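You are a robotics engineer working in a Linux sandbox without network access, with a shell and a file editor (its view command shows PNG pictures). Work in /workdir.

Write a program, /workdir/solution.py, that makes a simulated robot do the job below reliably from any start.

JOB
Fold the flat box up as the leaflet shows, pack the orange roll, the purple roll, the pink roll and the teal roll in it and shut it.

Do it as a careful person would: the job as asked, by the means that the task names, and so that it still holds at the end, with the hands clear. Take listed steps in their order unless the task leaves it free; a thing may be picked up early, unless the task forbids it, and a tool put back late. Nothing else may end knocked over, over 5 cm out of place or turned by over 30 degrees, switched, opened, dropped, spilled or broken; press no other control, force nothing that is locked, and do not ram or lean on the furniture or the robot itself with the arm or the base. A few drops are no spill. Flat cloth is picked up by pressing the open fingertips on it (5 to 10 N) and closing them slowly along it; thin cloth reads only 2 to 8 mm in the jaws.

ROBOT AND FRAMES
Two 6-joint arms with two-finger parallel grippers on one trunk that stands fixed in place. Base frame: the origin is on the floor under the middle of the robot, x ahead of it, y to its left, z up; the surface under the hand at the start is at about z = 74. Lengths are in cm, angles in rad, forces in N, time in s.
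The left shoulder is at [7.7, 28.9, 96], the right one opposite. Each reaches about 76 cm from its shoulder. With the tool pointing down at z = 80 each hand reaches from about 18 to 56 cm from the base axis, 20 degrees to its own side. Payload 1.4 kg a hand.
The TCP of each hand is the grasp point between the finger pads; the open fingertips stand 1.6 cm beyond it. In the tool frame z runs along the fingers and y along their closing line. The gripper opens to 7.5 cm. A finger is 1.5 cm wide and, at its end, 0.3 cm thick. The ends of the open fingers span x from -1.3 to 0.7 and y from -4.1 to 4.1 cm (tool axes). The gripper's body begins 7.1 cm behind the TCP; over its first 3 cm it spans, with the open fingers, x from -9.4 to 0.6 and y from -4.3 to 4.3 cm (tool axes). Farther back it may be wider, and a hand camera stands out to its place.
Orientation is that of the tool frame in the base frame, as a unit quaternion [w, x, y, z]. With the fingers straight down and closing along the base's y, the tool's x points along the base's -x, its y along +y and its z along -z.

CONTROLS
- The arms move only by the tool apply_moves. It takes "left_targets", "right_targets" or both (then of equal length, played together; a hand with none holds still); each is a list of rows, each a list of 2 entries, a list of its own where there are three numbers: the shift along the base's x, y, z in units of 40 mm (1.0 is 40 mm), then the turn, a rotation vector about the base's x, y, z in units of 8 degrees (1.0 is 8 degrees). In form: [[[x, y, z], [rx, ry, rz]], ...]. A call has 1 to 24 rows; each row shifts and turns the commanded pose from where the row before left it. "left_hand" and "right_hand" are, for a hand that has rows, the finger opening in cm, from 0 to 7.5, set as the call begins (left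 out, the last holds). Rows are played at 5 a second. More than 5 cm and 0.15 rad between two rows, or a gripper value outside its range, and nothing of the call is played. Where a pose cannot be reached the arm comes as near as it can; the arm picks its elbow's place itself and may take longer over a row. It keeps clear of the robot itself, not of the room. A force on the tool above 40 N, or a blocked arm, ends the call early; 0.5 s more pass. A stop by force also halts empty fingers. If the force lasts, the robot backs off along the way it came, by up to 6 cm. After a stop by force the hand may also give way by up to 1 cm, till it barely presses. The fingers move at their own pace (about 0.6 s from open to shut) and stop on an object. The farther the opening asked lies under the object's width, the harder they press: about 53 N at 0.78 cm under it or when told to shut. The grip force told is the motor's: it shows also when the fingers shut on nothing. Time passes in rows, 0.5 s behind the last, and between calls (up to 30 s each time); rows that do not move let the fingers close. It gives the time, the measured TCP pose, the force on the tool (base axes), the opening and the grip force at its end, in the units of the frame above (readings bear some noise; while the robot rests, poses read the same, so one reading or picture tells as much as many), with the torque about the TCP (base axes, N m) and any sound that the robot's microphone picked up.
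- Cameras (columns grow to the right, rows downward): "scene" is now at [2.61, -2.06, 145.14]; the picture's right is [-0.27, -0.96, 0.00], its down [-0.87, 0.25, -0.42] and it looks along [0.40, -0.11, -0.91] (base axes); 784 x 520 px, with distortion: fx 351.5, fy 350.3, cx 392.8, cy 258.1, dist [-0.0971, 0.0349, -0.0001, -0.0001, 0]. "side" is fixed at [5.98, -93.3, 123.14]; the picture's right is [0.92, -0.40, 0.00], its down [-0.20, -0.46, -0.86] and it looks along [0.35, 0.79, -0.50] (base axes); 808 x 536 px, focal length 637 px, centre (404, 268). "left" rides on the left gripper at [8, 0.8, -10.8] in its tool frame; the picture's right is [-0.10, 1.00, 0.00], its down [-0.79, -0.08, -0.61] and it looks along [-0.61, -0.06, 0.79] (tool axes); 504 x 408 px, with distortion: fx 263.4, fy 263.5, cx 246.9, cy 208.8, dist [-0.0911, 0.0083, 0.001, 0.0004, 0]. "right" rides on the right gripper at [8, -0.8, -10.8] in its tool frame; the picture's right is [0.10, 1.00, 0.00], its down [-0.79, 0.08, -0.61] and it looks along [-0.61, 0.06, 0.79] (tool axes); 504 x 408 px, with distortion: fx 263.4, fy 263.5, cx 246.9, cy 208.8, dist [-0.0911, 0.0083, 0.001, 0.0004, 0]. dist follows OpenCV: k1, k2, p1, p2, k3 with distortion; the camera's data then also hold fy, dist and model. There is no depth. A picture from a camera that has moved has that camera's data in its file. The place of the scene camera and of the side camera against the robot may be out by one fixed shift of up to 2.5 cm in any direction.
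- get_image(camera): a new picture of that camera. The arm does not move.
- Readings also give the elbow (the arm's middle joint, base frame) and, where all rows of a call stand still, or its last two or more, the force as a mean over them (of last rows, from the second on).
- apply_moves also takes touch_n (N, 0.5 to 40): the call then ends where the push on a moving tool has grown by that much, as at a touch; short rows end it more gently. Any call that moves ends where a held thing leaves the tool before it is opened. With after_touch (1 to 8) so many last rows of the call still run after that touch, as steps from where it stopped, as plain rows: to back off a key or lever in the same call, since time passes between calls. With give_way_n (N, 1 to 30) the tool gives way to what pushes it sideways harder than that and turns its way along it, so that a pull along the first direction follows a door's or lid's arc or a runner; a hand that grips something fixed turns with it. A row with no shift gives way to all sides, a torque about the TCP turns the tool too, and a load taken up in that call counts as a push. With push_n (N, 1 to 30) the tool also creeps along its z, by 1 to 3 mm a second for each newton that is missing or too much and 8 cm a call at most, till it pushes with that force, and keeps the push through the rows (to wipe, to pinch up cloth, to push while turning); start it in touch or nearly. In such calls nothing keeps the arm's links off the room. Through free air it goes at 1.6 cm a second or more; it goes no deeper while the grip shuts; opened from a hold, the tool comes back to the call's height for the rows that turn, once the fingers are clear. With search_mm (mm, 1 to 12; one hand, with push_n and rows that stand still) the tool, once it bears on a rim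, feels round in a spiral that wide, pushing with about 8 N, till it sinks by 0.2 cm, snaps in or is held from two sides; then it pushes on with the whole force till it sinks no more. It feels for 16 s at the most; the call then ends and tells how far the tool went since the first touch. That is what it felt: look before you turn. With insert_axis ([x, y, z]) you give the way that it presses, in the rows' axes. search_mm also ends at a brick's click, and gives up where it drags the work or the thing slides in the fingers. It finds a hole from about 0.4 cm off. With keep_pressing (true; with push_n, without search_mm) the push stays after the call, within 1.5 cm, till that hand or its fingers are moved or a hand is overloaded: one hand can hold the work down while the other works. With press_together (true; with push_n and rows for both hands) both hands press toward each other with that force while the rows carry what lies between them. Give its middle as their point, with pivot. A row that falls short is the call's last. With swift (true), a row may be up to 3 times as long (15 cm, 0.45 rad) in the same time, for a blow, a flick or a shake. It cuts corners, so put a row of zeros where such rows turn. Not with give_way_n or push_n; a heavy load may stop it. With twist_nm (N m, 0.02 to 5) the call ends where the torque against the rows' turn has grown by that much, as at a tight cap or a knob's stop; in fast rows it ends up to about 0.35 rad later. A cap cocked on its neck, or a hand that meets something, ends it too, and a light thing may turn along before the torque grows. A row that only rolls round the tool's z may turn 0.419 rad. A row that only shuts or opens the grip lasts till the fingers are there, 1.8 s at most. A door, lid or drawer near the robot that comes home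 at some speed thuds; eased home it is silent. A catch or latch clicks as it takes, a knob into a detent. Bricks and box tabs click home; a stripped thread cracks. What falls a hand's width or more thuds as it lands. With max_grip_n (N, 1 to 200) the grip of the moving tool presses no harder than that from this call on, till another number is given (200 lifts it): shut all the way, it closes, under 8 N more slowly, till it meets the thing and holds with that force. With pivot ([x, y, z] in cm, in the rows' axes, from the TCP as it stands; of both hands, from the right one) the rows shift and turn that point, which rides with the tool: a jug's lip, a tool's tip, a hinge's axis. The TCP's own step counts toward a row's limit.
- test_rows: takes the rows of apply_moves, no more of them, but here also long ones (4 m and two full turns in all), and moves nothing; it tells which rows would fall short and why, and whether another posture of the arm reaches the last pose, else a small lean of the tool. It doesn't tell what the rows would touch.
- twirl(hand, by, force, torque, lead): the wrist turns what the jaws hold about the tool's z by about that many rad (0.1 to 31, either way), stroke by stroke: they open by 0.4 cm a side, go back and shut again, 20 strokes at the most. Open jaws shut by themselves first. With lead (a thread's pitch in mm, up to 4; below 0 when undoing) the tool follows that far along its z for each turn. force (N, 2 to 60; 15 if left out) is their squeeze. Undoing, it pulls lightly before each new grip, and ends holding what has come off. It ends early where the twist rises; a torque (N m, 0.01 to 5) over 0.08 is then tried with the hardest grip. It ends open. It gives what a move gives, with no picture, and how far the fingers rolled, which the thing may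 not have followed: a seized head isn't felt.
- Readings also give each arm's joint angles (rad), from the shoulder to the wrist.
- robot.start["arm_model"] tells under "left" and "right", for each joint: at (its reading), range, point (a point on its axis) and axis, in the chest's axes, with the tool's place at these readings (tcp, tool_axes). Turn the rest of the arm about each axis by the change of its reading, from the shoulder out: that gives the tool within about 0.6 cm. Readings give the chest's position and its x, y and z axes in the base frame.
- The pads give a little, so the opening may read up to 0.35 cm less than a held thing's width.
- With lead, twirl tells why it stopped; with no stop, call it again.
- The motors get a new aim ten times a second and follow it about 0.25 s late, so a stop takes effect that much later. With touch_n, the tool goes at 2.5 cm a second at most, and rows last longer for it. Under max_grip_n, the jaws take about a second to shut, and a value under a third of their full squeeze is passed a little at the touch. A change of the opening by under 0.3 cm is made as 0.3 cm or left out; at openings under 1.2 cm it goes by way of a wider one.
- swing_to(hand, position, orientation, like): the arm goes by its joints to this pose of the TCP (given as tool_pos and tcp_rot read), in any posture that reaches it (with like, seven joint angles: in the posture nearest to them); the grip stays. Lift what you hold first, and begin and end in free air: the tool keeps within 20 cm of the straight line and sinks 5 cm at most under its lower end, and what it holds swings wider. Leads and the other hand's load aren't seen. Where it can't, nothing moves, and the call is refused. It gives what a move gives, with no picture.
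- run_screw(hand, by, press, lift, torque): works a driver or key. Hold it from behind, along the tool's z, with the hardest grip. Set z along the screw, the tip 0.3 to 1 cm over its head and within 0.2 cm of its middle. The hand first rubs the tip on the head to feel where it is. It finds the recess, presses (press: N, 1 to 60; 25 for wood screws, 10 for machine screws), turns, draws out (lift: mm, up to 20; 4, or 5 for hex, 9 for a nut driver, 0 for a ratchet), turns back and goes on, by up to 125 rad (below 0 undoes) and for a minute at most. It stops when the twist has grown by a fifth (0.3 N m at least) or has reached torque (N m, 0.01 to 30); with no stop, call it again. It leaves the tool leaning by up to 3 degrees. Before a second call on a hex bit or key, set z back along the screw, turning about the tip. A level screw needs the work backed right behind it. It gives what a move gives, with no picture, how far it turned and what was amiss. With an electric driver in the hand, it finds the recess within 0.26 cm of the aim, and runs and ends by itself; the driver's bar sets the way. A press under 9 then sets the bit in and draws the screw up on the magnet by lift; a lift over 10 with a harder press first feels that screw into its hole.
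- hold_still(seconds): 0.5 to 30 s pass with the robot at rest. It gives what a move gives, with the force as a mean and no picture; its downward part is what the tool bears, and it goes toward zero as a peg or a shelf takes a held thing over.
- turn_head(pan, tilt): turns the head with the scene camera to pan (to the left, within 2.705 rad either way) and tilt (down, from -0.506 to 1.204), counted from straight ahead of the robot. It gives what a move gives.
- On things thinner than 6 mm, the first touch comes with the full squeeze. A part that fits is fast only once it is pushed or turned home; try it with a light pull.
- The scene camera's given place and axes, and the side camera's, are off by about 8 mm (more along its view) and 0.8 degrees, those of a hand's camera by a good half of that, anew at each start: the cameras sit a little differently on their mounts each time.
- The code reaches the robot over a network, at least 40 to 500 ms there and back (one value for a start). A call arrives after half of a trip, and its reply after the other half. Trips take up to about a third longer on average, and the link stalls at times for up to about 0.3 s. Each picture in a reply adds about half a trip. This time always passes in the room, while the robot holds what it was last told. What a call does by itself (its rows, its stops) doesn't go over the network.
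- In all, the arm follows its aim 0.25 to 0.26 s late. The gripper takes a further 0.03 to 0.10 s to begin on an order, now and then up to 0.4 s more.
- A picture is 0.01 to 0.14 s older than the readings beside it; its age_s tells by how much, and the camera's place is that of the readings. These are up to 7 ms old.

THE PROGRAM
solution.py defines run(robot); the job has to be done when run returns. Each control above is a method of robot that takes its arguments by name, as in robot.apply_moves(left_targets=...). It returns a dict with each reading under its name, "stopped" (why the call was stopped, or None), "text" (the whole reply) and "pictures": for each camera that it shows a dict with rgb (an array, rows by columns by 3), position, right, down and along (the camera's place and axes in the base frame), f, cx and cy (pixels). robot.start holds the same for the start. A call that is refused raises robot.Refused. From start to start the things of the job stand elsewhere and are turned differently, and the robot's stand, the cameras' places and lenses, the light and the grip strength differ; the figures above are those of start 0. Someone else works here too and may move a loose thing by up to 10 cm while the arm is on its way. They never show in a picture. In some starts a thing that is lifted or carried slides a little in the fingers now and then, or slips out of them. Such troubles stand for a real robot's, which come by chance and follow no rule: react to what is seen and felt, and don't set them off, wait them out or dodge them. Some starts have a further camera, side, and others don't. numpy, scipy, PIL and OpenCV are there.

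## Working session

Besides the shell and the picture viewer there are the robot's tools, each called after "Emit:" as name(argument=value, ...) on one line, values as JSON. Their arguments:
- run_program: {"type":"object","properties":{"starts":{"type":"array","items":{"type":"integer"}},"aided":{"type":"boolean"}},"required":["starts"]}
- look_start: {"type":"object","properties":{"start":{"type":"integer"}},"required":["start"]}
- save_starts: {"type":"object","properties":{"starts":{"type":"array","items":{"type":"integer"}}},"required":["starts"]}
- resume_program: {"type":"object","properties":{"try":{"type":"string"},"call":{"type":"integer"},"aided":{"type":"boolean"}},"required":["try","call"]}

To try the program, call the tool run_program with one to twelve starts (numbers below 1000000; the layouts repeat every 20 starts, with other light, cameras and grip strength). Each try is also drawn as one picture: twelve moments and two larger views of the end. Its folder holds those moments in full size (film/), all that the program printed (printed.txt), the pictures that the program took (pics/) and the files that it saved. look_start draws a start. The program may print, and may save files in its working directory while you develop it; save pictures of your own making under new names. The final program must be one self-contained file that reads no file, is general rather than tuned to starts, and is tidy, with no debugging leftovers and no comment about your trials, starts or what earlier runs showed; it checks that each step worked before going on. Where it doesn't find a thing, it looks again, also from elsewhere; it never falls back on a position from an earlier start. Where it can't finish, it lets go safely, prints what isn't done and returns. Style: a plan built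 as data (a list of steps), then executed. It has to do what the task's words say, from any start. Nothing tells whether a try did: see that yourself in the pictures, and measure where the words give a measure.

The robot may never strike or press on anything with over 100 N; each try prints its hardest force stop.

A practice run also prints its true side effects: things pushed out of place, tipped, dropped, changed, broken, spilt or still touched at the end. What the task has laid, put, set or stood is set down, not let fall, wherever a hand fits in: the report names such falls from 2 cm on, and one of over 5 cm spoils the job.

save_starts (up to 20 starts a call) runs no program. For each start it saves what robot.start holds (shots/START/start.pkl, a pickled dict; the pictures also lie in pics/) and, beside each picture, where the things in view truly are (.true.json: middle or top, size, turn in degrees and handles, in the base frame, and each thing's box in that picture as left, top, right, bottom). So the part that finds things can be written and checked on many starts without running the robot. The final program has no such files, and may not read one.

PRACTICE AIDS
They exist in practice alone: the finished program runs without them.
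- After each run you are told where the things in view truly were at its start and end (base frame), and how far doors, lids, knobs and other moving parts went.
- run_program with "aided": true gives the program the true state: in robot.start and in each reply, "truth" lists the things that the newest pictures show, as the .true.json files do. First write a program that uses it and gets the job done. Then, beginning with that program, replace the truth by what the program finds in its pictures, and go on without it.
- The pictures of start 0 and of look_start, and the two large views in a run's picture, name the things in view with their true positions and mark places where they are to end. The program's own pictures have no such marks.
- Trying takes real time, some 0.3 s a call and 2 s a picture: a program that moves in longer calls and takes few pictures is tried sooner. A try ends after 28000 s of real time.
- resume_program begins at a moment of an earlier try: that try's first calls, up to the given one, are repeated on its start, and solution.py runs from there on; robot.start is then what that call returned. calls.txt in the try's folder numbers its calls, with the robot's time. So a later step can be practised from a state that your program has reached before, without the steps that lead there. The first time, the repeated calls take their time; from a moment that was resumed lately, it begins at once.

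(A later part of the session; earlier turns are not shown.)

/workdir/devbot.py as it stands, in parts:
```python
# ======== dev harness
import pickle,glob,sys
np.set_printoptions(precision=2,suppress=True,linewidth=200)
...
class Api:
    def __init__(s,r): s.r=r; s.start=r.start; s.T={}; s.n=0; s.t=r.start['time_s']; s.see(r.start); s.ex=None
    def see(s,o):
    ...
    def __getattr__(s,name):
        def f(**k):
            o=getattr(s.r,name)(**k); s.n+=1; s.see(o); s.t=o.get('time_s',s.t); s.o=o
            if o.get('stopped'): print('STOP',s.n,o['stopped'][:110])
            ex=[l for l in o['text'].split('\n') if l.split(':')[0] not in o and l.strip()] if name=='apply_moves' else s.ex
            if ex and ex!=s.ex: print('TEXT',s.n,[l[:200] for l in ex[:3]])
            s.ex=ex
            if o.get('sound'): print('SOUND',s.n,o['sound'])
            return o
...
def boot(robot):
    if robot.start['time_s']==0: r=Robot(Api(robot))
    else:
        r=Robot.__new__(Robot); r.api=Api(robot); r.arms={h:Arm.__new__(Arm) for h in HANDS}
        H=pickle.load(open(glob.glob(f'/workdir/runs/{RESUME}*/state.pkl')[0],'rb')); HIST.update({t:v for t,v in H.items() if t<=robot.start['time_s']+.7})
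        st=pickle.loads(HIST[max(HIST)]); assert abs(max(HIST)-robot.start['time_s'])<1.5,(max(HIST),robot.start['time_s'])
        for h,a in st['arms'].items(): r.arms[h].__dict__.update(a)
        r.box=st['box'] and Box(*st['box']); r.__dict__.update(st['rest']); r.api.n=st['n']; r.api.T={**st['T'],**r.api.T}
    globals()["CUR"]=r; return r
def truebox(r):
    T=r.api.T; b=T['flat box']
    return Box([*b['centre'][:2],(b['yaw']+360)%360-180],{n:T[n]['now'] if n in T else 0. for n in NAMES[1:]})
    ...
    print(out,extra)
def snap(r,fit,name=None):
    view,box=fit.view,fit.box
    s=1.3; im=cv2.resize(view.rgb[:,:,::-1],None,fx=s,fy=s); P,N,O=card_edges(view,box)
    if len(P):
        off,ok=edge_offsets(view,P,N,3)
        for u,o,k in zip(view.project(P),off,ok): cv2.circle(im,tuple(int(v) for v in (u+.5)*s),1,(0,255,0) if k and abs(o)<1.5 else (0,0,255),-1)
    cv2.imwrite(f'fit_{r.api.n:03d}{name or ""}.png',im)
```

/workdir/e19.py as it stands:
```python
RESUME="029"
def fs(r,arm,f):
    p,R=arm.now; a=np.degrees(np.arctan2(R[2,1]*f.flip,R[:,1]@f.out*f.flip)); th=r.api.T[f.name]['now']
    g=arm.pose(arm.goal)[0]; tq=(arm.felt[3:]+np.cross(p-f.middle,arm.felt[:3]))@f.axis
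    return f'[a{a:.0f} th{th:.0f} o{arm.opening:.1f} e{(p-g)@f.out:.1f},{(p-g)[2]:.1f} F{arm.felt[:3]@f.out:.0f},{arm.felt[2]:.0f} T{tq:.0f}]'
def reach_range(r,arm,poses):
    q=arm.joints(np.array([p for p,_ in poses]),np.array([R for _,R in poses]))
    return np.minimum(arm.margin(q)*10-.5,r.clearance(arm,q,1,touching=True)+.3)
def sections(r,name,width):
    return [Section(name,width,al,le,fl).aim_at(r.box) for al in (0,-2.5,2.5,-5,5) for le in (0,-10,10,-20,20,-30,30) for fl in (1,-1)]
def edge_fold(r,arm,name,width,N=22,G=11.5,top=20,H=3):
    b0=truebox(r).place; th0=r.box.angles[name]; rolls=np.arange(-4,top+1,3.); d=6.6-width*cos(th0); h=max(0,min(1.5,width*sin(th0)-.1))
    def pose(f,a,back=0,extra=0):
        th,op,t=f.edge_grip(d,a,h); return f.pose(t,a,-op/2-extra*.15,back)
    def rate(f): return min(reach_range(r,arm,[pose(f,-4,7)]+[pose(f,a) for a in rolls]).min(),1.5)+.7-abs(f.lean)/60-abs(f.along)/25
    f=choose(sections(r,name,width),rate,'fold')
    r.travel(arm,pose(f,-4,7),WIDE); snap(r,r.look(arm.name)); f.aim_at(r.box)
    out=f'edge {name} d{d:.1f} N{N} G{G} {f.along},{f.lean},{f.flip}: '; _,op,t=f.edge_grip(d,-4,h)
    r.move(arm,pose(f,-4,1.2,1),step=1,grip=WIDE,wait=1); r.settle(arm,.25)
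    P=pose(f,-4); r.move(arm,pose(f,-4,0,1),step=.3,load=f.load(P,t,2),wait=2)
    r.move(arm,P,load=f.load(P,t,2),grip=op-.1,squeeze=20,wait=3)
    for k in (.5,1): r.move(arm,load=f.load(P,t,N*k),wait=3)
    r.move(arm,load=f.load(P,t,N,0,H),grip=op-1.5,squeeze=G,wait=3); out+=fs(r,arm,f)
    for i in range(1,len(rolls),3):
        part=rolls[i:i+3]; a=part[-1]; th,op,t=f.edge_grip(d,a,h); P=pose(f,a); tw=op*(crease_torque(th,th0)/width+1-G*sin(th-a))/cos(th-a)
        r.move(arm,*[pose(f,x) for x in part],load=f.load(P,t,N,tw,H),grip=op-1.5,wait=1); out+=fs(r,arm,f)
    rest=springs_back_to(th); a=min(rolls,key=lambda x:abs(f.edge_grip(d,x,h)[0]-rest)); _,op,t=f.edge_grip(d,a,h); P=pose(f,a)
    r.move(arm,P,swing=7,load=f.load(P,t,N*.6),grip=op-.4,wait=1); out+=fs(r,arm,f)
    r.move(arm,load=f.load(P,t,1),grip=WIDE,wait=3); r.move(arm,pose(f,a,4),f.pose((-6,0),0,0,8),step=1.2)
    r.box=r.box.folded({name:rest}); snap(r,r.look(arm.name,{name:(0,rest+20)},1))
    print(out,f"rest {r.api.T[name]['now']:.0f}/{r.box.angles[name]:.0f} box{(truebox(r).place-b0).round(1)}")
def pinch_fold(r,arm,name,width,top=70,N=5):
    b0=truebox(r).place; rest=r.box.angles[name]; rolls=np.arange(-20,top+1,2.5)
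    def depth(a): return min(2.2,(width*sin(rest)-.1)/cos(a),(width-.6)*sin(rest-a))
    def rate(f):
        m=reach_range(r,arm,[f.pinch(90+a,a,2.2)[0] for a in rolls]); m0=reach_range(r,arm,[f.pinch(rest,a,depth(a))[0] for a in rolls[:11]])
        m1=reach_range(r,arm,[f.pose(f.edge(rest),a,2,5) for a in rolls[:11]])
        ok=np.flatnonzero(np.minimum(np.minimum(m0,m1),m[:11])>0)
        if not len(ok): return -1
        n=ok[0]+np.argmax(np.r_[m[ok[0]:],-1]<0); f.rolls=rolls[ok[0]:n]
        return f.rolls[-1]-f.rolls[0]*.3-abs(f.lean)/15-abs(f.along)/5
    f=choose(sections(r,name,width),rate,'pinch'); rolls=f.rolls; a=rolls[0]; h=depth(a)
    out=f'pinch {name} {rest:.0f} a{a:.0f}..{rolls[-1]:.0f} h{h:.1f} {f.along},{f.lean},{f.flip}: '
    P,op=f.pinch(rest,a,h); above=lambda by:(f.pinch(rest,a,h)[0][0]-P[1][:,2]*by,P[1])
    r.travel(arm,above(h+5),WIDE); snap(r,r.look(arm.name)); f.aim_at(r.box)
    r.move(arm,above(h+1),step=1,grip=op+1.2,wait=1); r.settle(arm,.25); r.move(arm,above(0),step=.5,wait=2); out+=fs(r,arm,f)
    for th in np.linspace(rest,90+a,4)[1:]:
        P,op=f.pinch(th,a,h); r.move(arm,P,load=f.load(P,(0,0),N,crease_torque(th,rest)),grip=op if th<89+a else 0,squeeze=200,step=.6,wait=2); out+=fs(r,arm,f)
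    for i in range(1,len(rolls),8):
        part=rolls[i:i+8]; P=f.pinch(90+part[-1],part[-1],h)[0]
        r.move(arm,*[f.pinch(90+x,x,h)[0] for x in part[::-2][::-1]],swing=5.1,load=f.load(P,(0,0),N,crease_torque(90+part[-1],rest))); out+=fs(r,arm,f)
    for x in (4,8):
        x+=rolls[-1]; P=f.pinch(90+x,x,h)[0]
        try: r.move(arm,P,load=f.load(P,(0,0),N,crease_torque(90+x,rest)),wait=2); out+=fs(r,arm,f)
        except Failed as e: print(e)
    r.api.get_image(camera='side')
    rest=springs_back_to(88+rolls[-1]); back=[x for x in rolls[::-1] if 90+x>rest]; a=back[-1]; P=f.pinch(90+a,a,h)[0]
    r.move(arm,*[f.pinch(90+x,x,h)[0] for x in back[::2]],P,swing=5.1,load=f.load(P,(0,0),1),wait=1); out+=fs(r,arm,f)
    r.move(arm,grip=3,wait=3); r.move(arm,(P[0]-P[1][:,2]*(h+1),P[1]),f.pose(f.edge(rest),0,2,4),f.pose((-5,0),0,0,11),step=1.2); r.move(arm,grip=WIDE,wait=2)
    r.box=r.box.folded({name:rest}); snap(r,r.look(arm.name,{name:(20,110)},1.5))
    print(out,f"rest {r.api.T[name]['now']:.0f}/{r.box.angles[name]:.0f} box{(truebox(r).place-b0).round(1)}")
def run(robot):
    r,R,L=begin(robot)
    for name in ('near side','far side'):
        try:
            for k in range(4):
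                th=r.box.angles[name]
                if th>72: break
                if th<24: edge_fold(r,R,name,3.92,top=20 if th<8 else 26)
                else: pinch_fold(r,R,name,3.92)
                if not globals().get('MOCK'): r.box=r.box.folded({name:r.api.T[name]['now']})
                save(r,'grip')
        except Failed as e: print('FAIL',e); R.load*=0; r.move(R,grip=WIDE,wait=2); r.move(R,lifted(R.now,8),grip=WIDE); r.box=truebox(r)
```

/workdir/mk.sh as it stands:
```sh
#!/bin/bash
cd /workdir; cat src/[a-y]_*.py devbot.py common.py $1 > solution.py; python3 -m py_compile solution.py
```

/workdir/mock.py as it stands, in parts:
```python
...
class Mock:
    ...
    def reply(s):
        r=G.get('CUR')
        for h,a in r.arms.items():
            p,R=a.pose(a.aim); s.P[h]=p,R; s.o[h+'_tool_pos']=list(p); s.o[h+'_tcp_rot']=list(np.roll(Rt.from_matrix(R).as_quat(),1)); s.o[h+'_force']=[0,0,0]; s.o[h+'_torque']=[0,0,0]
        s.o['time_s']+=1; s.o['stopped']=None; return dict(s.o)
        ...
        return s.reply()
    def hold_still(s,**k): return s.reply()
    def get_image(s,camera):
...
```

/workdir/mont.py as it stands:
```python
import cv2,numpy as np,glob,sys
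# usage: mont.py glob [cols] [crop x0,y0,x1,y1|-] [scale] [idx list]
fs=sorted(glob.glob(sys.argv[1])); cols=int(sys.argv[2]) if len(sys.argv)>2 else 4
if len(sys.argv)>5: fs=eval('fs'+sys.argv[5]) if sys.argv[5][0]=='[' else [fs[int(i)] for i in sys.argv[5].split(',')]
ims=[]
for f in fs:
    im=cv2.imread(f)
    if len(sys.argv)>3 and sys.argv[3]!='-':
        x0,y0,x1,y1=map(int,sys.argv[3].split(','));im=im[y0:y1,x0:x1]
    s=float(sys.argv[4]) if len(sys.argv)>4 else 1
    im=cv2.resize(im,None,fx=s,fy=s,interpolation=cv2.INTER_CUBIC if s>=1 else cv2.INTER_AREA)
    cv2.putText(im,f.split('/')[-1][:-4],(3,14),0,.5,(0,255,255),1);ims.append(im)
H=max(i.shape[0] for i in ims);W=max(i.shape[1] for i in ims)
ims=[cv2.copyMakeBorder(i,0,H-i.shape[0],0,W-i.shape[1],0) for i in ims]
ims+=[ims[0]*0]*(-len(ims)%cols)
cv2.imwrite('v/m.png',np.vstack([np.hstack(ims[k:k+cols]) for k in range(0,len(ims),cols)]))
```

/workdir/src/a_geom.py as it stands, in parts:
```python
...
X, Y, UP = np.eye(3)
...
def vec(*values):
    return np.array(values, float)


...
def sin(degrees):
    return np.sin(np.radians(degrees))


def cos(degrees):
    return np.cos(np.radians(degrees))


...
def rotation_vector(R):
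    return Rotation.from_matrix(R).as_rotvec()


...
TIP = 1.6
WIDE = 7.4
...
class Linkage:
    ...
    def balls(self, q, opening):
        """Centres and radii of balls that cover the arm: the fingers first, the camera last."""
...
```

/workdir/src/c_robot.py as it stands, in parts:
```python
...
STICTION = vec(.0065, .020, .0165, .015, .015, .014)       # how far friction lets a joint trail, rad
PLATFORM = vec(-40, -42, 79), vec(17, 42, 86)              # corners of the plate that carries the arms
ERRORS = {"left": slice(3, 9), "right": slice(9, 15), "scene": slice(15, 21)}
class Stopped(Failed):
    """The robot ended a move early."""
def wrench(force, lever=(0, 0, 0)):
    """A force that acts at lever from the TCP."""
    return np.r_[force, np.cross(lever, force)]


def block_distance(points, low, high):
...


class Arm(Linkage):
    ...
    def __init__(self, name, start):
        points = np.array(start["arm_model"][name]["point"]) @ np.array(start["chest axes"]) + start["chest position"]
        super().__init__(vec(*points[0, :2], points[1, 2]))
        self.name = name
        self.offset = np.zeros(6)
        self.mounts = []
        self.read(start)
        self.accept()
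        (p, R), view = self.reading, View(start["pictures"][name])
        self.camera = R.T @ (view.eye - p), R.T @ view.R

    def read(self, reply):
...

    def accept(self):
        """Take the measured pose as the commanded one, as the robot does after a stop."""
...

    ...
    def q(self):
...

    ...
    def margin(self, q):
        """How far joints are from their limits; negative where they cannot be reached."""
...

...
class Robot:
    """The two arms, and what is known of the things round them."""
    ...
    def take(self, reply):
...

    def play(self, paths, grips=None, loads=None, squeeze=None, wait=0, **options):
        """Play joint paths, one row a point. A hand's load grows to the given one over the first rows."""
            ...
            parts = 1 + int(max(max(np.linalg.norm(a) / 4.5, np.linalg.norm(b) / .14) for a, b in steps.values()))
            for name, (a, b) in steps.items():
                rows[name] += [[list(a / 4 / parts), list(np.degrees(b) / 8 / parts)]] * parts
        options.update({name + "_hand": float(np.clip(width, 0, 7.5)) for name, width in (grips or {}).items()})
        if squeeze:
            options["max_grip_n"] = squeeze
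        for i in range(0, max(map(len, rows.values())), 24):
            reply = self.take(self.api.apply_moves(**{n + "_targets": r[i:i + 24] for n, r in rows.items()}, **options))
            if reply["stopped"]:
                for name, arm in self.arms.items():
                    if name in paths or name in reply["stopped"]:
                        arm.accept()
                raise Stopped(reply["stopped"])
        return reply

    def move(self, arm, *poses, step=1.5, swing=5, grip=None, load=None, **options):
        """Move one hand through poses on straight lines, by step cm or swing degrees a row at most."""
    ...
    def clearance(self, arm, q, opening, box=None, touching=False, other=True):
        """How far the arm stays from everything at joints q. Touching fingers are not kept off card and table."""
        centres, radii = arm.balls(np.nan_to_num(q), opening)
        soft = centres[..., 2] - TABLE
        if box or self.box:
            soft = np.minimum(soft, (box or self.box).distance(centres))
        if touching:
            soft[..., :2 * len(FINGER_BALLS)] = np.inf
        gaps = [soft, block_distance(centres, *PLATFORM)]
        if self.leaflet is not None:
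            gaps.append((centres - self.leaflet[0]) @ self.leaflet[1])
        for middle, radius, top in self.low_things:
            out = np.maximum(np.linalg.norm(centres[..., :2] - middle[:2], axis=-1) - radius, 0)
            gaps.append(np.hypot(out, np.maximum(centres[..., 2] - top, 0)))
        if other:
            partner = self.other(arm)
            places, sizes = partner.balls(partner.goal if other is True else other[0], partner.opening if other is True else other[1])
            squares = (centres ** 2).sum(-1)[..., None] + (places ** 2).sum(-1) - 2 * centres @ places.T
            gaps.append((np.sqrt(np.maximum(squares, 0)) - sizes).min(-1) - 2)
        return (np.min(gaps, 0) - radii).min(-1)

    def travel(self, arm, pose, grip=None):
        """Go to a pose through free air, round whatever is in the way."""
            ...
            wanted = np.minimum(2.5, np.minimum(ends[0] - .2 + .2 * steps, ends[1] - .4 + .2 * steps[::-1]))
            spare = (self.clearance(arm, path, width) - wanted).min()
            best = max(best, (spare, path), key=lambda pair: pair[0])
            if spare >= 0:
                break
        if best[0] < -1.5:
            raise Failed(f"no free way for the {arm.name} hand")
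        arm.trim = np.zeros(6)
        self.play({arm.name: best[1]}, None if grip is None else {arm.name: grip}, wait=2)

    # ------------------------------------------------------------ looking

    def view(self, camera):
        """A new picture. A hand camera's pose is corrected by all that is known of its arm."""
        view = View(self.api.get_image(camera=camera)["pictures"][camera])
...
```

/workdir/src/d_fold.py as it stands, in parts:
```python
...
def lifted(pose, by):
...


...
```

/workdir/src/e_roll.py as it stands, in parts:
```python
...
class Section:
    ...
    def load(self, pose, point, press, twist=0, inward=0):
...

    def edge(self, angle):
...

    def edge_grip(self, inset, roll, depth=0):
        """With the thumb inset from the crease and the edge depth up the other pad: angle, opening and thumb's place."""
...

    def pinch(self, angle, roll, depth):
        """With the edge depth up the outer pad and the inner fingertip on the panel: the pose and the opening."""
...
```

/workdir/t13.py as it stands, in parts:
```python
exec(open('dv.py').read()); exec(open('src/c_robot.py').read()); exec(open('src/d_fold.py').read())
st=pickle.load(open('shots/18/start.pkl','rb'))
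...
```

```bash
cd /workdir; python3 - <<'E'
s=open('devbot.py').read()
s=s.replace("            if o.get('sound')","""            for key in o:
                if key not in s.start and key not in('stopped','text','truth') and key not in s.keys: s.keys.add(key); print('KEY',s.n,key,str(o[key])[:200])
                elif 'short' in key and name=='apply_moves': print('SHORT',s.n,str(o[key])[:150])
            if o.get('sound')""").replace("s.ex=None","s.ex=None; s.keys=set()")
s=s.replace("def snap(r,fit,name=None):","""_bf=best_fit
def best_fit(view,box,prior,loose,ranges):
    if not globals().get('MOCK') and 'flat box' in CUR.api.T:
        d={k:v for k,v in view.__dict__.items() if k not in('brown','light')}
        pickle.dump((d,box.place,box.angles,prior,loose,ranges,truebox(CUR).angles,CUR.api.fresh),open(f'look_{CUR.api.n:03d}.pkl','wb'))
    return _bf(view,box,prior,loose,ranges)
def snap(r,fit,name=None):""")
open('devbot.py','w').write(s)
s=open('e19.py').read()
s=s.replace("r.clearance(arm,q,1,touching=True)+.3)","np.minimum(r.clearance(arm,q,op,touching=True)+.3,(block_distance(arm.balls(np.nan_to_num(q),op)[0],*PLATFORM)-arm.balls(q[0],op)[1]).min(-1)-1))").replace("def reach_range(r,arm,poses):","def reach_range(r,arm,poses,op=1):")
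s=s.replace("[pose(f,a) for a in rolls]).min()","[pose(f,a) for a in rolls],WIDE).min()").replace("for a in rolls[:11]])","for a in rolls[:11]],5)")
s=s.replace("for i in range(1,len(rolls),3):\n        part=rolls[i:i+3]; a=part[-1];","for i in range(1,len(rolls),2):\n        G=min(G+2.5,18); part=rolls[i:i+2]; a=part[-1];").replace("grip=op-1.5,wait=1); out","grip=0,squeeze=G,wait=1); out")
s=s.replace("abs(f.edge_grip(d,x,h)[0]-rest))","abs(f.edge_grip(d,x,h)[0]-(rest+th)/2))")
s=s.replace("r.move(arm,P,swing=7,load=f.load(P,t,N*.6),grip=op-.4,wait=1); out+=fs(r,arm,f)\n    r.move(arm,load=f.load(P,t,1),grip=WIDE,wait=3);",
 "r.move(arm,P,swing=7,load=f.load(P,t,N*.7),grip=arm.opening+.5,wait=1); out+=fs(r,arm,f)\n    r.move(arm,load=f.load(P,t,1),grip=min(WIDE,arm.opening+1),wait=3);")
s=s.replace("r.move(arm,pose(f,a,4),f.pose((-6,0),0,0,8),step=1.2)","r.move(arm,pose(f,a,4),step=1.2); r.move(arm,f.pose((6,0),0,0,13),grip=WIDE,wait=2)")
s=s.replace("if th<24: edge_fold(r,R,name,3.92,top=20 if th<8 else 26)","if th<13: edge_fold(r,R,name,3.92,G=11,top=20)")
s=s.replace("r.move(arm,above(0),step=.5,wait=2)","r.move(arm,above(0),step=.5,load=wrench(-UP*1.5),wait=2)")
s=s.replace("(width*sin(rest)-.1)/cos(a)","(width*sin(rest))/cos(a)")
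s=s.replace("f.pose((-5,0),0,0,11)","f.pose((0,0),0,0,13)")
open('e19.py','w').write(s)
E
./mk.sh e19.py && time python3 mock.py 18 16 | cut -c1-100
```

```text
edge near side d2.7 N22 G11 0,0,1: [a-4 th0 o5.1 e0.0,0.0 F0,0 T0][a2 th0 o0.0 e0.0,0.0 F0,0 T0][a8 
== grip: call 33
edge near side d2.7 N22 G11 0,0,1: [a-4 th0 o5.1 e-0.0,0.0 F0,0 T0][a2 th0 o0.0 e0.0,0.0 F0,0 T0][a8
== grip: call 50
edge near side d2.7 N22 G11 0,0,1: [a-4 th0 o5.1 e0.0,0.0 F0,0 T0][a2 th0 o0.0 e0.0,0.0 F0,0 T0][a8 
== grip: call 67
edge near side d2.7 N22 G11 0,0,1: [a-4 th0 o5.1 e-0.0,-0.0 F0,0 T0][a2 th0 o0.0 e0.0,-0.0 F0,0 T0][
== grip: call 84
edge far side d2.7 N22 G11 0,0,-1: [a-4 th0 o5.1 e-0.0,-0.0 F0,0 T0][a2 th0 o0.0 e0.0,0.0 F0,0 T0][a
== grip: call 101
pinch far side 15 a-8..68 h1.0 -5,0,-1: [a-8 th0 o4.5 e0.0,0.0 F0,0 T0][a-7 th0 o1.5 e0.0,0.0 F0,0 T
== grip: call 120
real	0m22.176s
user	0m37.281s
sys	0m3.675s
```

Emit:
resume_program(try="029_start18", call=16, aided=true)

```text
start 18: the program ran to its end; ended at 222 s after 108 calls; force stops 0; side effects: none; picture: runs/037_start18/film.png
truly, at the start (base frame, cm): flat box middle [39.5, -10.4, 74.1], turned 173.0 degrees; orange roll middle [35.6, 22.7, 75.5], turned -141.0 degrees; flat box inside top [39.4, -10.5, 74.3], turned 173.0 degrees; purple roll middle [35.4, 14.1, 75.5], turned -106.0 degrees; pink roll middle [44.2, 22.6, 75.5], turned -71.0 degrees; teal roll middle [44.0, 14.0, 75.5], turned -36.0 degrees; flat box right side middle [29.4, -9.2, 74.1], turned to 0.0 degrees (shut 90.0, open 0.0); flat box right front ear middle [30.7, 1.5, 74.1], turned to 0.0 degrees (shut 90.0, open 0.0); label roll tray middle [39.8, 18.4, 74.6], turned -91.0 degrees; flat box right back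 ear middle [28.2, -19.7, 74.1], turned to 0.0 degrees (shut 90.0, open 0.0); flat box front wall middle [40.7, 0.2, 74.1], turned to -0.0 degrees (shut 90.0, open 0.0); flat box wall top middle [40.9, 2.5, 74.1], turned to 0.0 degrees (shut 90.0, open 0.0); flat box back wall middle [38.2, -20.9, 74.1], turned to -0.0 degrees (shut 90.0, open 0.0); flat box inner wall middle [41.2, 4.7, 74.1], turned to 0.0 degrees (shut 90.0, open 0.0); flat box right lid wing middle [27.9, -30.2, 74.1], turned to 0.0 degrees (shut 90.0, open 0.0); flat box left side middle [49.5, -11.5, 74.1], turned to 0.0 degrees (shut 90.0, open 0.0)
truly, at the end (base frame, cm): flat box middle [33.5, -14.3, 74.2], turned -179.0 degrees; orange roll middle [35.6, 22.7, 75.5], turned -141.0 degrees; flat box inside top [33.5, -14.5, 74.3], turned -179.0 degrees; purple roll middle [35.4, 14.1, 75.5], turned -106.0 degrees; pink roll middle [44.2, 22.6, 75.5], turned -71.0 degrees; teal roll middle [44.0, 14.0, 75.5], turned -36.0 degrees; flat box left side middle [43.6, -14.2, 74.2], turned to 0.0 degrees (shut 90.0, open 0.0); flat box left front ear middle [43.4, -3.5, 74.2], turned to 0.0 degrees (shut 90.0, open 0.0); flat box left back ear middle [43.7, -24.7, 74.2], turned to 0.1 degrees (shut 90.0, open 0.0); flat box front wall middle [33.3, -3.7, 74.2], turned to 0.5 degrees (shut 90.0, open 0.0); flat box wall top middle [33.3, -1.4, 74.2], turned to 0.0 degrees (shut 90.0, open 0.0); flat box inner wall middle [33.3, 0.8, 74.2], turned to 0.0 degrees (shut 90.0, open 0.0); flat box back wall middle [33.6, -25.0, 74.2], turned to -0.0 degrees (shut 90.0, open 0.0); box leaflet middle [73.6, -12.3, 87.3], turned -107.0 degrees; flat box right side middle [23.4, -14.5, 74.5], turned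 to 10.4 degrees (shut 90.0, open 0.0); flat box left lid wing middle [42.9, -35.2, 74.2], turned to 0.0 degrees (shut 90.0, open 0.0)
truly, parts that move: flat box right side turns from 90 (shut) to 0 (open) degrees: 0 at the start, 0 to 35.3 on the way, 10.4 at the end; flat box right front ear turns from 90 (shut) to 0 (open) degrees: 0 at the start, 0 to 0 on the way, -0 at the end; flat box right back ear turns from 90 (shut) to 0 (open) degrees: 0 at the start, 0 to 0 on the way, 0 at the end; flat box front wall turns from 90 (shut) to 0 (open) degrees: -0 at the start, -0 to 1 on the way, 0.5 at the end; flat box wall top turns from 90 (shut) to 0 (open) degrees: 0 at the start, 0 to 0 on the way, 0 at the end; flat box back wall turns from 90 (shut) to 0 (open) degrees: -0 at the start, -0 to 1.1 on the way, -0 at the end; flat box inner wall turns from 90 (shut) to 0 (open) degrees: 0 at the start, 0 to 0 on the way, 0 at the end; flat box right lid wing turns from 90 (shut) to 0 (open) degrees: 0 at the start, 0 to 0.7 on the way, 0.7 at the end
KEY 17 left_mean force [1.95, -0.03, 0.6]
KEY 17 right_mean force [2.22, 2.23, -0.53]
KEY 17 right joints allow a turn about the tool's z of [2.967, -1.222]
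edge near side d2.7 N22 G11 0,0,1: [a-2 th0 o5.6 e0.6,0.3 F4,29 T-37][a3 th8 o5.6 e0.8,0.3 F7,28 T-91][a10 th17 o5.5 e0.8,0.3 F6,27 T-94][a17 th27 o5.4 e0.9,0.3 F5,27 T-77][a23 th35 o5.1 e1.1,0.3 F5,24 T-56][a16 th13 o5.5 e1.0,0.2 F-1,17 T-22] rest 13/14 box[0.2 0.  0. ]
== grip: call 37
KEY 40 right hand out of reach, approached as far as the arm can row 5 (row 5: the arm would meet the robot's body; short by 1.2 cm and 0.0 rad)
the right arm cannot reach there
the right arm cannot reach there
pinch near side 13 a-10..58 h0.9 0,-20,-1: [a-7 th13 o4.1 e1.3,0.7 F0,2 T7][a-5 th13 o1.3 e1.9,0.1 F-1,-2 T-8][a-5 th13 o0.6 e2.1,-0.2 F1,-2 T-13][a-4 th13 o0.0 e2.1,-0.0 F0,-1 T-5][a13 th13 o0.0 e1.2,-0.2 F2,1 T-5][a31 th13 o0.0 e0.3,-0.5 F2,1 T-10][a50 th13 o0.0 e0.1,-0.9 F3,2 T-13][a57 th13 o0.0 e0.1,-0.8 F2,1 T-11][a-10 th13 o0.0 e0.1,1.0 F-2,-0 T16] rest 13/18 box[-0.3  0.  -1. ]
== grip: call 60
edge near side d2.8 N22 G11 0,0,1: [a2 th13 o5.3 e0.8,0.4 F1,11 T-21][a8 th17 o4.0 e1.1,0.2 F3,8 T-13][a14 th18 o3.3 e1.2,0.1 F5,9 T-21][a17 th20 o2.7 e0.2,0.1 F5,10 T-42][a19 th7 o0.0 e-1.6,-0.9 F3,6 T-20][a14 th8 o0.6 e-0.0,-0.3 F-3,1 T11] rest 10/14 box[1.1 0.9 3. ]
== grip: call 82
edge near side d2.7 N22 G11 0,0,1: [a2 th12 o5.2 e0.8,0.4 F2,10 T-29][a9 th19 o3.6 e1.2,0.2 F2,9 T-13][a15 th18 o3.5 e1.5,0.1 F5,10 T-23][a18 th8 o2.7 e0.4,-0.2 F4,9 T-14][a20 th7 o0.0 e-1.5,-0.9 F3,7 T-19][a14 th7 o0.6 e-0.2,-0.4 F-4,1 T11] rest 10/15 box[1.4 0.7 0. ]
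== grip: call 103
FAIL the right arm cannot reach there
```

```bash
cd /workdir; python3 - <<'E'
s=open('src/c_robot.py').read()
s=s.replace('''            if reply["stopped"]:
                for name, arm in self.arms.items():
                    if name in paths or name in reply["stopped"]:
                        arm.accept()
                raise Stopped(reply["stopped"])
''','''            trouble = reply["stopped"] or next((f"{k}: {v}" for k, v in reply.items() if "out of reach" in k), None)
            if trouble:
                for name, arm in self.arms.items():
                    if name in paths or name in trouble:
                        arm.accept()
                        arm.unsure = True
                raise Stopped(trouble)
''')
s=s.replace("        self.mounts = []\n","        self.mounts = []\n        self.unsure = False\n")
s=s.replace('''        self.play({arm.name: best[1]}, None if grip is None else {arm.name: grip}, wait=2)
''','''        self.play({arm.name: best[1]}, None if grip is None else {arm.name: grip}, wait=2)
        if arm.unsure:
            *xyz, w = Rotation.from_matrix(arm.told[1]).as_quat()
            self.take(self.api.swing_to(hand=arm.name, position=list(arm.told[0]), orientation=[w, *xyz]))
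            arm.unsure = False
''')
s=s.replace("        gaps = [soft, block_distance(centres, *PLATFORM)]\n","""        as_read = arm.balls(np.nan_to_num(q) - arm.offset, opening)[0]
        gaps = [soft, block_distance(centres, *PLATFORM) - .5, block_distance(as_read, *PLATFORM) - .5]
""")
s=s.replace("PLATFORM = vec(-40, -42, 79), vec(17, 42, 86) ","PLATFORM = vec(-40, -42, 79), vec(16.6, 42, 86)")
open('src/c_robot.py','w').write(s)
s=open('devbot.py').read()
s=s.replace("for h,a in st['arms'].items(): r.arms[h].__dict__.update(a)","for h,a in st['arms'].items(): r.arms[h].__dict__.update({'unsure':False,**a})")
s=s.replace("and key not in s.keys:","and 'mean' not in key and 'allow' not in key and (key not in s.keys or 'reach' in key):").replace("                elif 'short' in key and name=='apply_moves': print('SHORT',s.n,str(o[key])[:150])\n","")
open('devbot.py','w').write(s)
s=open('mock.py').read()
s=s.replace("    def hold_still(s","    def swing_to(s,**k): return s.reply()\n    def hold_still(s")
open('mock.py','w').write(s)
s=open('e19.py').read()
a=s.index("    return np.minimum(arm.margin"); b=s.index("def sections")
s=s[:a]+"    return np.minimum(arm.margin(q)*10-.5,r.clearance(arm,q,op,touching=True)+.3)\n"+s[b:]
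s=s.replace("m1=reach_range(r,arm,[f.pose(f.edge(rest),a,2,5) for a in rolls[:11]],5)","m1=reach_range(r,arm,[f.pose(f.edge(rest),a,2,5) for a in rolls[:11]],6)-.5")
s=s.replace("r.travel(arm,above(h+5),WIDE)","r.travel(arm,above(h+5),6)")
s=s.replace("if th<13: edge_fold(r,R,name,3.92,G=11,top=20)","if th<11: edge_fold(r,R,name,3.92,G=11,top=26)")
s=s.replace("r.move(R,lifted(R.now,8),grip=WIDE); r.box=truebox(r)","r.move(R,lifted(R.now,5),grip=WIDE); r.box=truebox(r)")
open('e19.py','w').write(s)
E
./mk.sh e19.py && time python3 mock.py 18 16 | cut -c1-100
```

```text
edge near side d2.7 N22 G11 0,0,1: [a-4 th0 o5.1 e0.0,0.0 F0,0 T0][a2 th0 o0.0 e0.0,0.0 F0,0 T0][a8 
== grip: call 34
the right arm cannot reach there
the right arm cannot reach there
pinch near side 21 a-8..58 h1.4 0,-20,-1: [a-8 th0 o4.4 e0.0,0.0 F0,0 T0][a-7 th0 o1.6 e-0.0,0.0 F0,
== grip: call 53
edge far side d2.7 N22 G11 0,0,-1: [a-4 th0 o5.1 e-0.0,0.0 F0,0 T0][a2 th0 o0.0 e0.0,-0.0 F0,0 T0][a
== grip: call 72
pinch far side 22 a-10..65 h1.5 0,0,-1: [a-10 th0 o4.2 e0.0,0.0 F0,0 T0][a-10 th0 o1.6 e0.0,0.0 F0,0
== grip: call 91
real	0m16.961s
user	0m27.757s
sys	0m2.271s
```

Emit:
resume_program(try="029_start18", call=16, aided=true)

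```text
start 18: the program crashed; ended at 157 s after 71 calls; force stops 1, the hardest at 52 N; side effects: roll box is still touched; picture: runs/038_start18/film.png
truly, at the start (base frame, cm): flat box middle [39.5, -10.4, 74.1], turned 173.0 degrees; orange roll middle [35.6, 22.7, 75.5], turned -141.0 degrees; flat box inside top [39.4, -10.5, 74.3], turned 173.0 degrees; purple roll middle [35.4, 14.1, 75.5], turned -106.0 degrees; pink roll middle [44.2, 22.6, 75.5], turned -71.0 degrees; teal roll middle [44.0, 14.0, 75.5], turned -36.0 degrees; flat box right side middle [29.4, -9.2, 74.1], turned to 0.0 degrees (shut 90.0, open 0.0); flat box right front ear middle [30.7, 1.5, 74.1], turned to 0.0 degrees (shut 90.0, open 0.0); label roll tray middle [39.8, 18.4, 74.6], turned -91.0 degrees; flat box right back ear middle [28.2, -19.7, 74.1], turned to 0.0 degrees (shut 90.0, open 0.0); flat box front wall middle [40.7, 0.2, 74.1], turned to -0.0 degrees (shut 90.0, open 0.0); flat box wall top middle [40.9, 2.5, 74.1], turned to 0.0 degrees (shut 90.0, open 0.0); flat box back wall middle [38.2, -20.9, 74.1], turned to -0.0 degrees (shut 90.0, open 0.0); flat box inner wall middle [41.2, 4.7, 74.1], turned to 0.0 degrees (shut 90.0, open 0.0); flat box right lid wing middle [27.9, -30.2, 74.1], turned to 0.0 degrees (shut 90.0, open 0.0); flat box left side middle [49.5, -11.5, 74.1], turned to 0.0 degrees (shut 90.0, open 0.0)
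truly, at the end (base frame, cm): flat box middle [35.1, -14.8, 74.1], turned 176.0 degrees; orange roll middle [35.6, 22.7, 75.5], turned -141.0 degrees; flat box inside top [35.1, -14.9, 74.3], turned 176.0 degrees; purple roll middle [35.4, 14.1, 75.5], turned -106.0 degrees; pink roll middle [44.2, 22.6, 75.5], turned -71.0 degrees; teal roll middle [44.0, 14.0, 75.5], turned -36.0 degrees; flat box left side middle [43.5, -15.4, 76.1], turned to 82.0 degrees (shut 90.0, open 0.0); flat box left back ear middle [43.0, -25.9, 76.0], turned to -5.7 degrees (shut 90.0, open 0.0); flat box left front ear middle [44.5, -4.7, 76.0], turned to -5.5 degrees (shut 90.0, open 0.0); flat box back wall middle [34.3, -25.4, 74.2], turned to 0.0 degrees (shut 90.0, open 0.0); flat box front wall middle [35.8, -4.2, 74.2], turned to 0.0 degrees (shut 90.0, open 0.0); flat box wall top middle [36.0, -1.9, 74.2], turned to -0.0 degrees (shut 90.0, open 0.0); flat box right side middle [25.0, -14.0, 74.6], turned to 12.1 degrees (shut 90.0, open 0.0); flat box inner wall middle [36.2, 0.4, 74.2], turned to -0.0 degrees (shut 90.0, open 0.0); flat box right back ear middle [24.3, -24.6, 74.6], turned to 0.0 degrees (shut 90.0, open 0.0); flat box right front ear middle [25.8, -3.3, 74.6], turned to -0.0 degrees (shut 90.0, open 0.0)
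truly, parts that move: flat box right side turns from 90 (shut) to 0 (open) degrees: 0 at the start, 0 to 39 on the way, 12.1 at the end; flat box right front ear turns from 90 (shut) to 0 (open) degrees: 0 at the start, 0 to 0 on the way, -0 at the end; flat box right back ear turns from 90 (shut) to 0 (open) degrees: 0 at the start, 0 to 0 on the way, 0 at the end; flat box front wall turns from 90 (shut) to 0 (open) degrees: -0 at the start, -0 to 0.1 on the way, 0 at the end; flat box wall top turns from 90 (shut) to 0 (open) degrees: 0 at the start, 0 to 0 on the way, -0 at the end; flat box back wall turns from 90 (shut) to 0 (open) degrees: -0 at the start, -0 to 0.4 on the way, 0 at the end; flat box inner wall turns from 90 (shut) to 0 (open) degrees: 0 at the start, 0 to 0 on the way, -0 at the end; flat box right lid wing turns from 90 (shut) to 0 (open) degrees: 0 at the start, 0 to 0 on the way, 0 at the end
 0.035 rad)
FAIL right hand out of reach, approached as far as the arm can: row 1 (row 1: the arm would meet the robot's body; short by 1.2 cm and 0.035 rad)
KEY 87 right hand out of reach, approached as far as the arm can row 1 (row 1: the arm would meet the robot's body; short by 2.0 cm and 0.035 rad)
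Traceback (most recent call last):
  File "solution.py", line 986, in run
    else: pinch_fold(r,R,name,3.92)
          ~~~~~~~~~~^^^^^^^^^^^^^^^
  File "solution.py", line 974, in pinch_fold
    r.move(arm,*[f.pinch(90+x,x,h)[0] for x in back[::2]],P,swing=5.1,load=f.load(P,(0,0),1),wait=1); out+=fs(r,arm,f)
    ~~~~~~^^^^^^^^^^^^^^^^^^^^^^^^^^^^^^^^^^^^^^^^^^^^^^^^^^^^^^^^^^^^^^^^^^^^^^^^^^^^^^^^^^^^^^^^^^
  File "solution.py", line 617, in move
    return self.play({arm.name: path}, None if grip is None else {arm.name: grip},
           ~~~~~~~~~^^^^^^^^^^^^^^^^^^^^^^^^^^^^^^^^^^^^^^^^^^^^^^^^^^^^^^^^^^^^^^
  File "solution.py", line 606, in play
    raise Stopped(trouble)
<run_path>.Stopped: right hand out of reach, approached as far as the arm can: row 1 (row 1: the arm would meet the robot's body; short by 1.2 cm and 0.035 rad)

During handling of the above exception, another exception occurred:

Traceback (most recent call last):
  File "solution.py", line 989, in run
    except Failed as e: print('FAIL',e); R.load*=0; r.move(R,grip=WIDE,wait=2); r.move(R,lifted(R.now,5),grip=WIDE); r.box=truebox(r)
                                                                                ~~~~~~^^^^^^^^^^^^^^^^^^^^^^^^^^^^^
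  File "solution.py", line 617, in move
    return self.play({arm.name: path}, None if grip is None else {arm.name: grip},
           ~~~~~~~~~^^^^^^^^^^^^^^^^^^^^^^^^^^^^^^^^^^^^^^^^^^^^^^^^^^^^^^^^^^^^^^
  File "solution.py", line 606, in play
    raise Stopped(trouble)
<run_path>.Stopped: right hand out of reach, approached as far as the arm can: row 1 (row 1: the arm would meet the robot's body; short by 2.0 cm and 0.035 rad)
```

```bash
cd /workdir; grep -v '^ \|^Trace\|^$' runs/038_start18/printed.txt | cut -c1-600 | head -20; ls runs/038_start18/pics | tail -4
```

```text
edge near side d2.7 N22 G11 0,0,1: [a-2 th0 o5.7 e0.6,0.3 F4,28 T-36][a3 th8 o5.6 e0.7,0.3 F5,26 T-88][a10 th18 o5.6 e0.8,0.3 F5,27 T-96][a17 th27 o5.5 e0.9,0.3 F5,26 T-76][a23 th36 o5.1 e1.1,0.4 F4,26 T-59][a30 th39 o4.4 e1.5,0.2 F5,22 T-48][a20 th16 o4.9 e1.3,0.1 F-1,16 T-11] rest 16/15 box[0.2 0.  0. ]
== grip: call 38
STOP 48 stopped in row 6 (right hand): the force on the tool passed its limit at 52 N (the readings are from after the
KEY 48 stops so far 1, the hardest at 52 N
KEY 48 stopped in row 6 (right hand) the force on the tool passed its limit at 52 N (the readings are from after the stop); the commanded pose is now the measured one
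FAIL stopped in row 6 (right hand): the force on the tool passed its limit at 52 N (the readings are from after the stop); the commanded pose is now the measured one
edge far side d2.7 N22 G11 0,0,-1: [a-1 th0 o6.3 e0.6,0.9 F3,26 T-19][a4 th9 o6.3 e0.7,0.8 F5,24 T-72][a10 th19 o6.2 e0.7,0.7 F5,23 T-69][a16 th29 o6.1 e0.7,0.7 F5,22 T-58][a23 th17 o5.0 e0.9,0.5 F6,19 T-29][a27 th14 o2.6 e0.2,-0.1 F5,19 T-36][a17 th14 o3.0 e-0.3,-0.2 F-3,16 T-8] rest 14/13 box[-0.3  0.1  1. ]
== grip: call 70
KEY 82 right hand out of reach, approached as far as the arm can row 1 (row 1: the arm would meet the robot's body; short by 1.0 cm and 0.087 rad)
KEY 82 the right forearm leant on something, up to 7 N 
right hand out of reach, approached as far as the arm can: row 1 (row 1: the arm would meet the robot's body; short by 1.0 cm and 0.087 rad)
KEY 83 right hand out of reach, approached as far as the arm can row 1 (row 1: the arm would meet the robot's body; short by 1.1 cm and 0.07 rad)
KEY 83 the right forearm leant on something, up to 9 N 
right hand out of reach, approached as far as the arm can: row 1 (row 1: the arm would meet the robot's body; short by 1.1 cm and 0.07 rad)
KEY 85 right hand out of reach, approached as far as the arm can row 1 (row 1: the arm would meet the robot's body; short by 1.2 cm and 0.035 rad)
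FAIL right hand out of reach, approached as far as the arm can: row 1 (row 1: the arm would meet the robot's body; short by 1.2 cm and 0.035 rad)
KEY 87 right hand out of reach, approached as far as the arm can row 1 (row 1: the arm would meet the robot's body; short by 2.0 cm and 0.035 rad)
<run_path>.Stopped: right hand out of reach, approached as far as the arm can: row 1 (row 1: the arm would meet the robot's body; short by 1.2 cm and 0.035 rad)
During handling of the above exception, another exception occurred:
<run_path>.Stopped: right hand out of reach, approached as far as the arm can: row 1 (row 1: the arm would meet the robot's body; short by 2.0 cm and 0.035 rad)
094_right.json
094_right.png
108_side.json
108_side.png
```

```bash
cd /workdir; ls runs/038_start18/pics runs/038_start18/film | tr '\n' ' '; tail -32 runs/038_start18/calls.txt | tr '\n' ';'
```

```text
runs/038_start18/film: 00_37s.png 01_50s.png 02_56s.png 03_67s.png 04_84s.png 05_89s.png 06_104s.png 07_109s.png 08_124s.png 09_140s.png 10_148s.png 11_157s.png  runs/038_start18/pics: 024_right.json 024_right.png 026_right.json 026_right.png 051_right.json 051_right.png 057_right.json 057_right.png 072_right.json 072_right.png 092_right.json 092_right.png 094_right.json 094_right.png 108_side.json 108_side.png 56 111.3 s apply_moves;57 113.2 s apply_moves;58 114.6 s apply_moves;59 116.0 s apply_moves;60 117.5 s apply_moves;61 118.7 s apply_moves;62 120.4 s apply_moves;63 122.1 s apply_moves;64 124.0 s apply_moves;65 125.2 s apply_moves;66 126.4 s apply_moves;67 127.8 s apply_moves;68 129.2 s apply_moves;69 131.9 s apply_moves;70 132.0 s get_image;71 137.3 s apply_moves;72 137.4 s get_image;73 139.9 s apply_moves;74 141.7 s apply_moves;75 143.3 s apply_moves;76 144.9 s apply_moves;77 146.6 s apply_moves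;78 148.0 s apply_moves;79 149.4 s apply_moves;80 150.8 s apply_moves;81 152.2 s apply_moves;82 153.1 s apply_moves;83 153.9 s apply_moves;84 154.0 s get_image;85 154.9 s apply_moves;86 156.5 s apply_moves;87 157.3 s apply_moves;
```

View /workdir/runs/038_start18/pics/108_side.png

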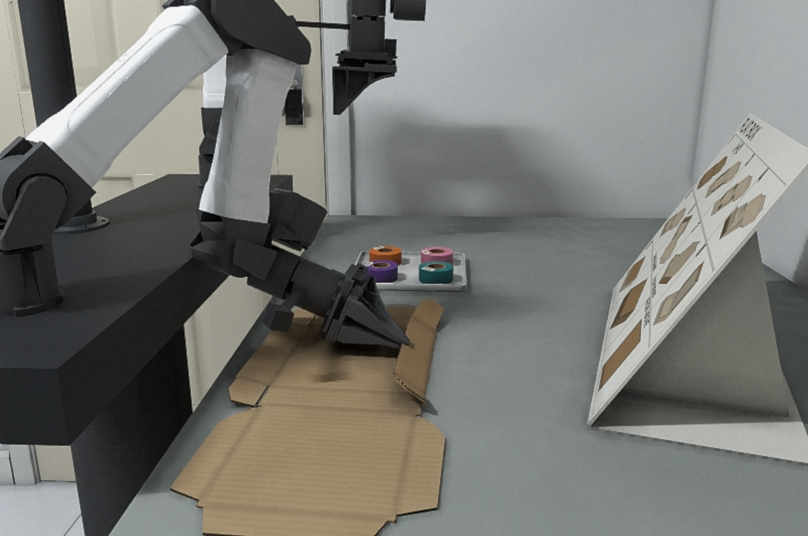

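```bash
cd /workdir; sed -n 38,50p runs/038_start18/calls.txt | tr '\n' ';'; python3 mont.py 'runs/038_start18/film/0[45]*.png' 2 - 0.9
```

```text
38 69.9 s get_image;39 78.5 s apply_moves;40 83.9 s apply_moves;41 86.1 s apply_moves;42 86.2 s get_image;43 89.0 s apply_moves;44 90.1 s apply_moves;45 91.1 s apply_moves;46 92.3 s apply_moves;47 93.4 s apply_moves;48 95.1 s apply_moves;49 96.5 s apply_moves;50 97.9 s apply_moves;
```

View /workdir/v/m.png

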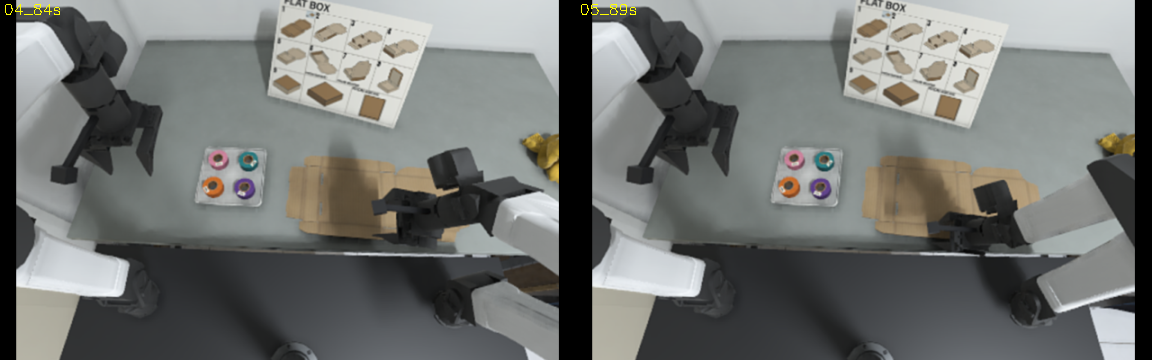

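```bash
cd /workdir; python3 - <<'E'
s=open('devbot.py').read()
s=s.replace("def snap(r,fit,name=None):","""SHORT={'far side':'fs','near side':'ns','far front ear':'ffe','near front ear':'nfe','far back ear':'fbe','near back ear':'nbe','front wall':'fw','wall top':'wt','inner wall':'iw','back wall':'bw','lid':'lid','far wing':'fwg','near wing':'nwg','flap':'flap'}
_take=Robot.take; LAST={}
def V(v,d=1): return ','.join(f'{x:.{d}f}'.replace('-0.0','0.0') if d else str(int(round(x))) for x in v)
def take(r,reply):
    _take(r,reply); api=r.api; fr=[f for f in traceback.extract_stack()[:-1] if f.name not in('play','move','<module>')][-1]
    out=f'{api.n} {fr.name}:{fr.lineno}'; B=r.box.R if r.box else np.eye(3)
    for h,a in r.arms.items():
        if h+'_targets' in api.k or api.k.get('hand')==h:
            p,R=a.now; g=a.pose(a.goal)
            out+=f' {h[0].upper()}{len(api.k.get(h+"_targets",[]))} e{V((p+TIP*R[:,2]-g[0]-TIP*g[1][:,2])@B)} r{V(np.degrees(rotation_vector(R@g[1].T))@B,0)} F{V(a.felt[:3]@B,0)} T{V(a.felt[3:]@B,0)} o{a.opening:.1f}g{a.squeeze:.0f}'
    ch=[n for n in SHORT if n in api.T and abs(api.T[n]['now']-LAST.get(n,0))>.9]; LAST.update({n:api.T[n]['now'] for n in ch})
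    out+=' | '+' '.join(f'{SHORT[n]}{LAST[n]:.0f}' for n in ch)
    if 'flat box' in api.T:
        b=truebox(r).place
        if np.abs((b-LAST.get('b',0))*[1,1,.3]).max()>.25: out+=' B'+V(b); LAST['b']=b
    open('log.txt','a').write(out+'\\n'); return reply
Robot.take=take
def note(*a): print(*a); print('#',*a,file=open('log.txt','a'))
def snap(r,fit,name=None):""")
s=s.replace("import pickle,glob,sys","import pickle,glob,sys,traceback").replace("o=getattr(s.r,name)(**k);","s.k=k; o=getattr(s.r,name)(**k);")
s=s.replace("and 'mean' not in key","and 'stop' not in key and 'mean' not in key")
open('devbot.py','w').write(s)
s=open('e19.py').read()
s=s.replace('RESUME="029"','RESUME="038"').replace("out+=fs(r,arm,f)","pass")
s=s.replace("    P,op=f.pinch(rest,a,h); above","    note(out); P,op=f.pinch(rest,a,h); above")
s=s.replace("for name in ('near side','far side'):","for name in ('near side',):")
s=s.replace("print('FAIL',e);","note('FAIL',e); r.api.get_image(camera='side'); r.api.get_image(camera='right'); return;")
open('e19.py','w').write(s)
E
cat > l.sh <<'E'
#!/bin/bash
# print the newest run's call log: l.sh [from call] [to call] [run]
d=$(ls -d runs/${3:-*}* | tail -1); awk -v a=${1:-0} -v b=${2:-99999} '$1=="#"{if(n>=a-1&&n<=b)print;next}{n=$1} n>=a&&n<=b' $d/log.txt | cut -c1-${W:-190}
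E
chmod +x l.sh; ./mk.sh e19.py && python3 mock.py 18 38 | cut -c1-100; tail -3 /tmp/mock/log.txt
```

```text
pinch near side 16 a-10..58 h1.1 0,-20,-1: 
the right arm cannot reach there
the right arm cannot reach there
pinch near side 16 a-10..58 h1.1 0,-20,-1:  rest 16/79 box[0. 0. 0.]
== grip: call 57
54 pinch_fold:993 R4 e0.0,0.0,0.0 r0,0,0 F0,0,0 T0,0,0 o3.0g0 | 
55 pinch_fold:993 R12 e0.0,0.0,0.0 r0,0,0 F0,0,0 T0,0,0 o3.0g0 | 
56 pinch_fold:993 R3 e0.0,0.0,0.0 r0,0,0 F0,0,0 T0,0,0 o7.4g0 | 
```

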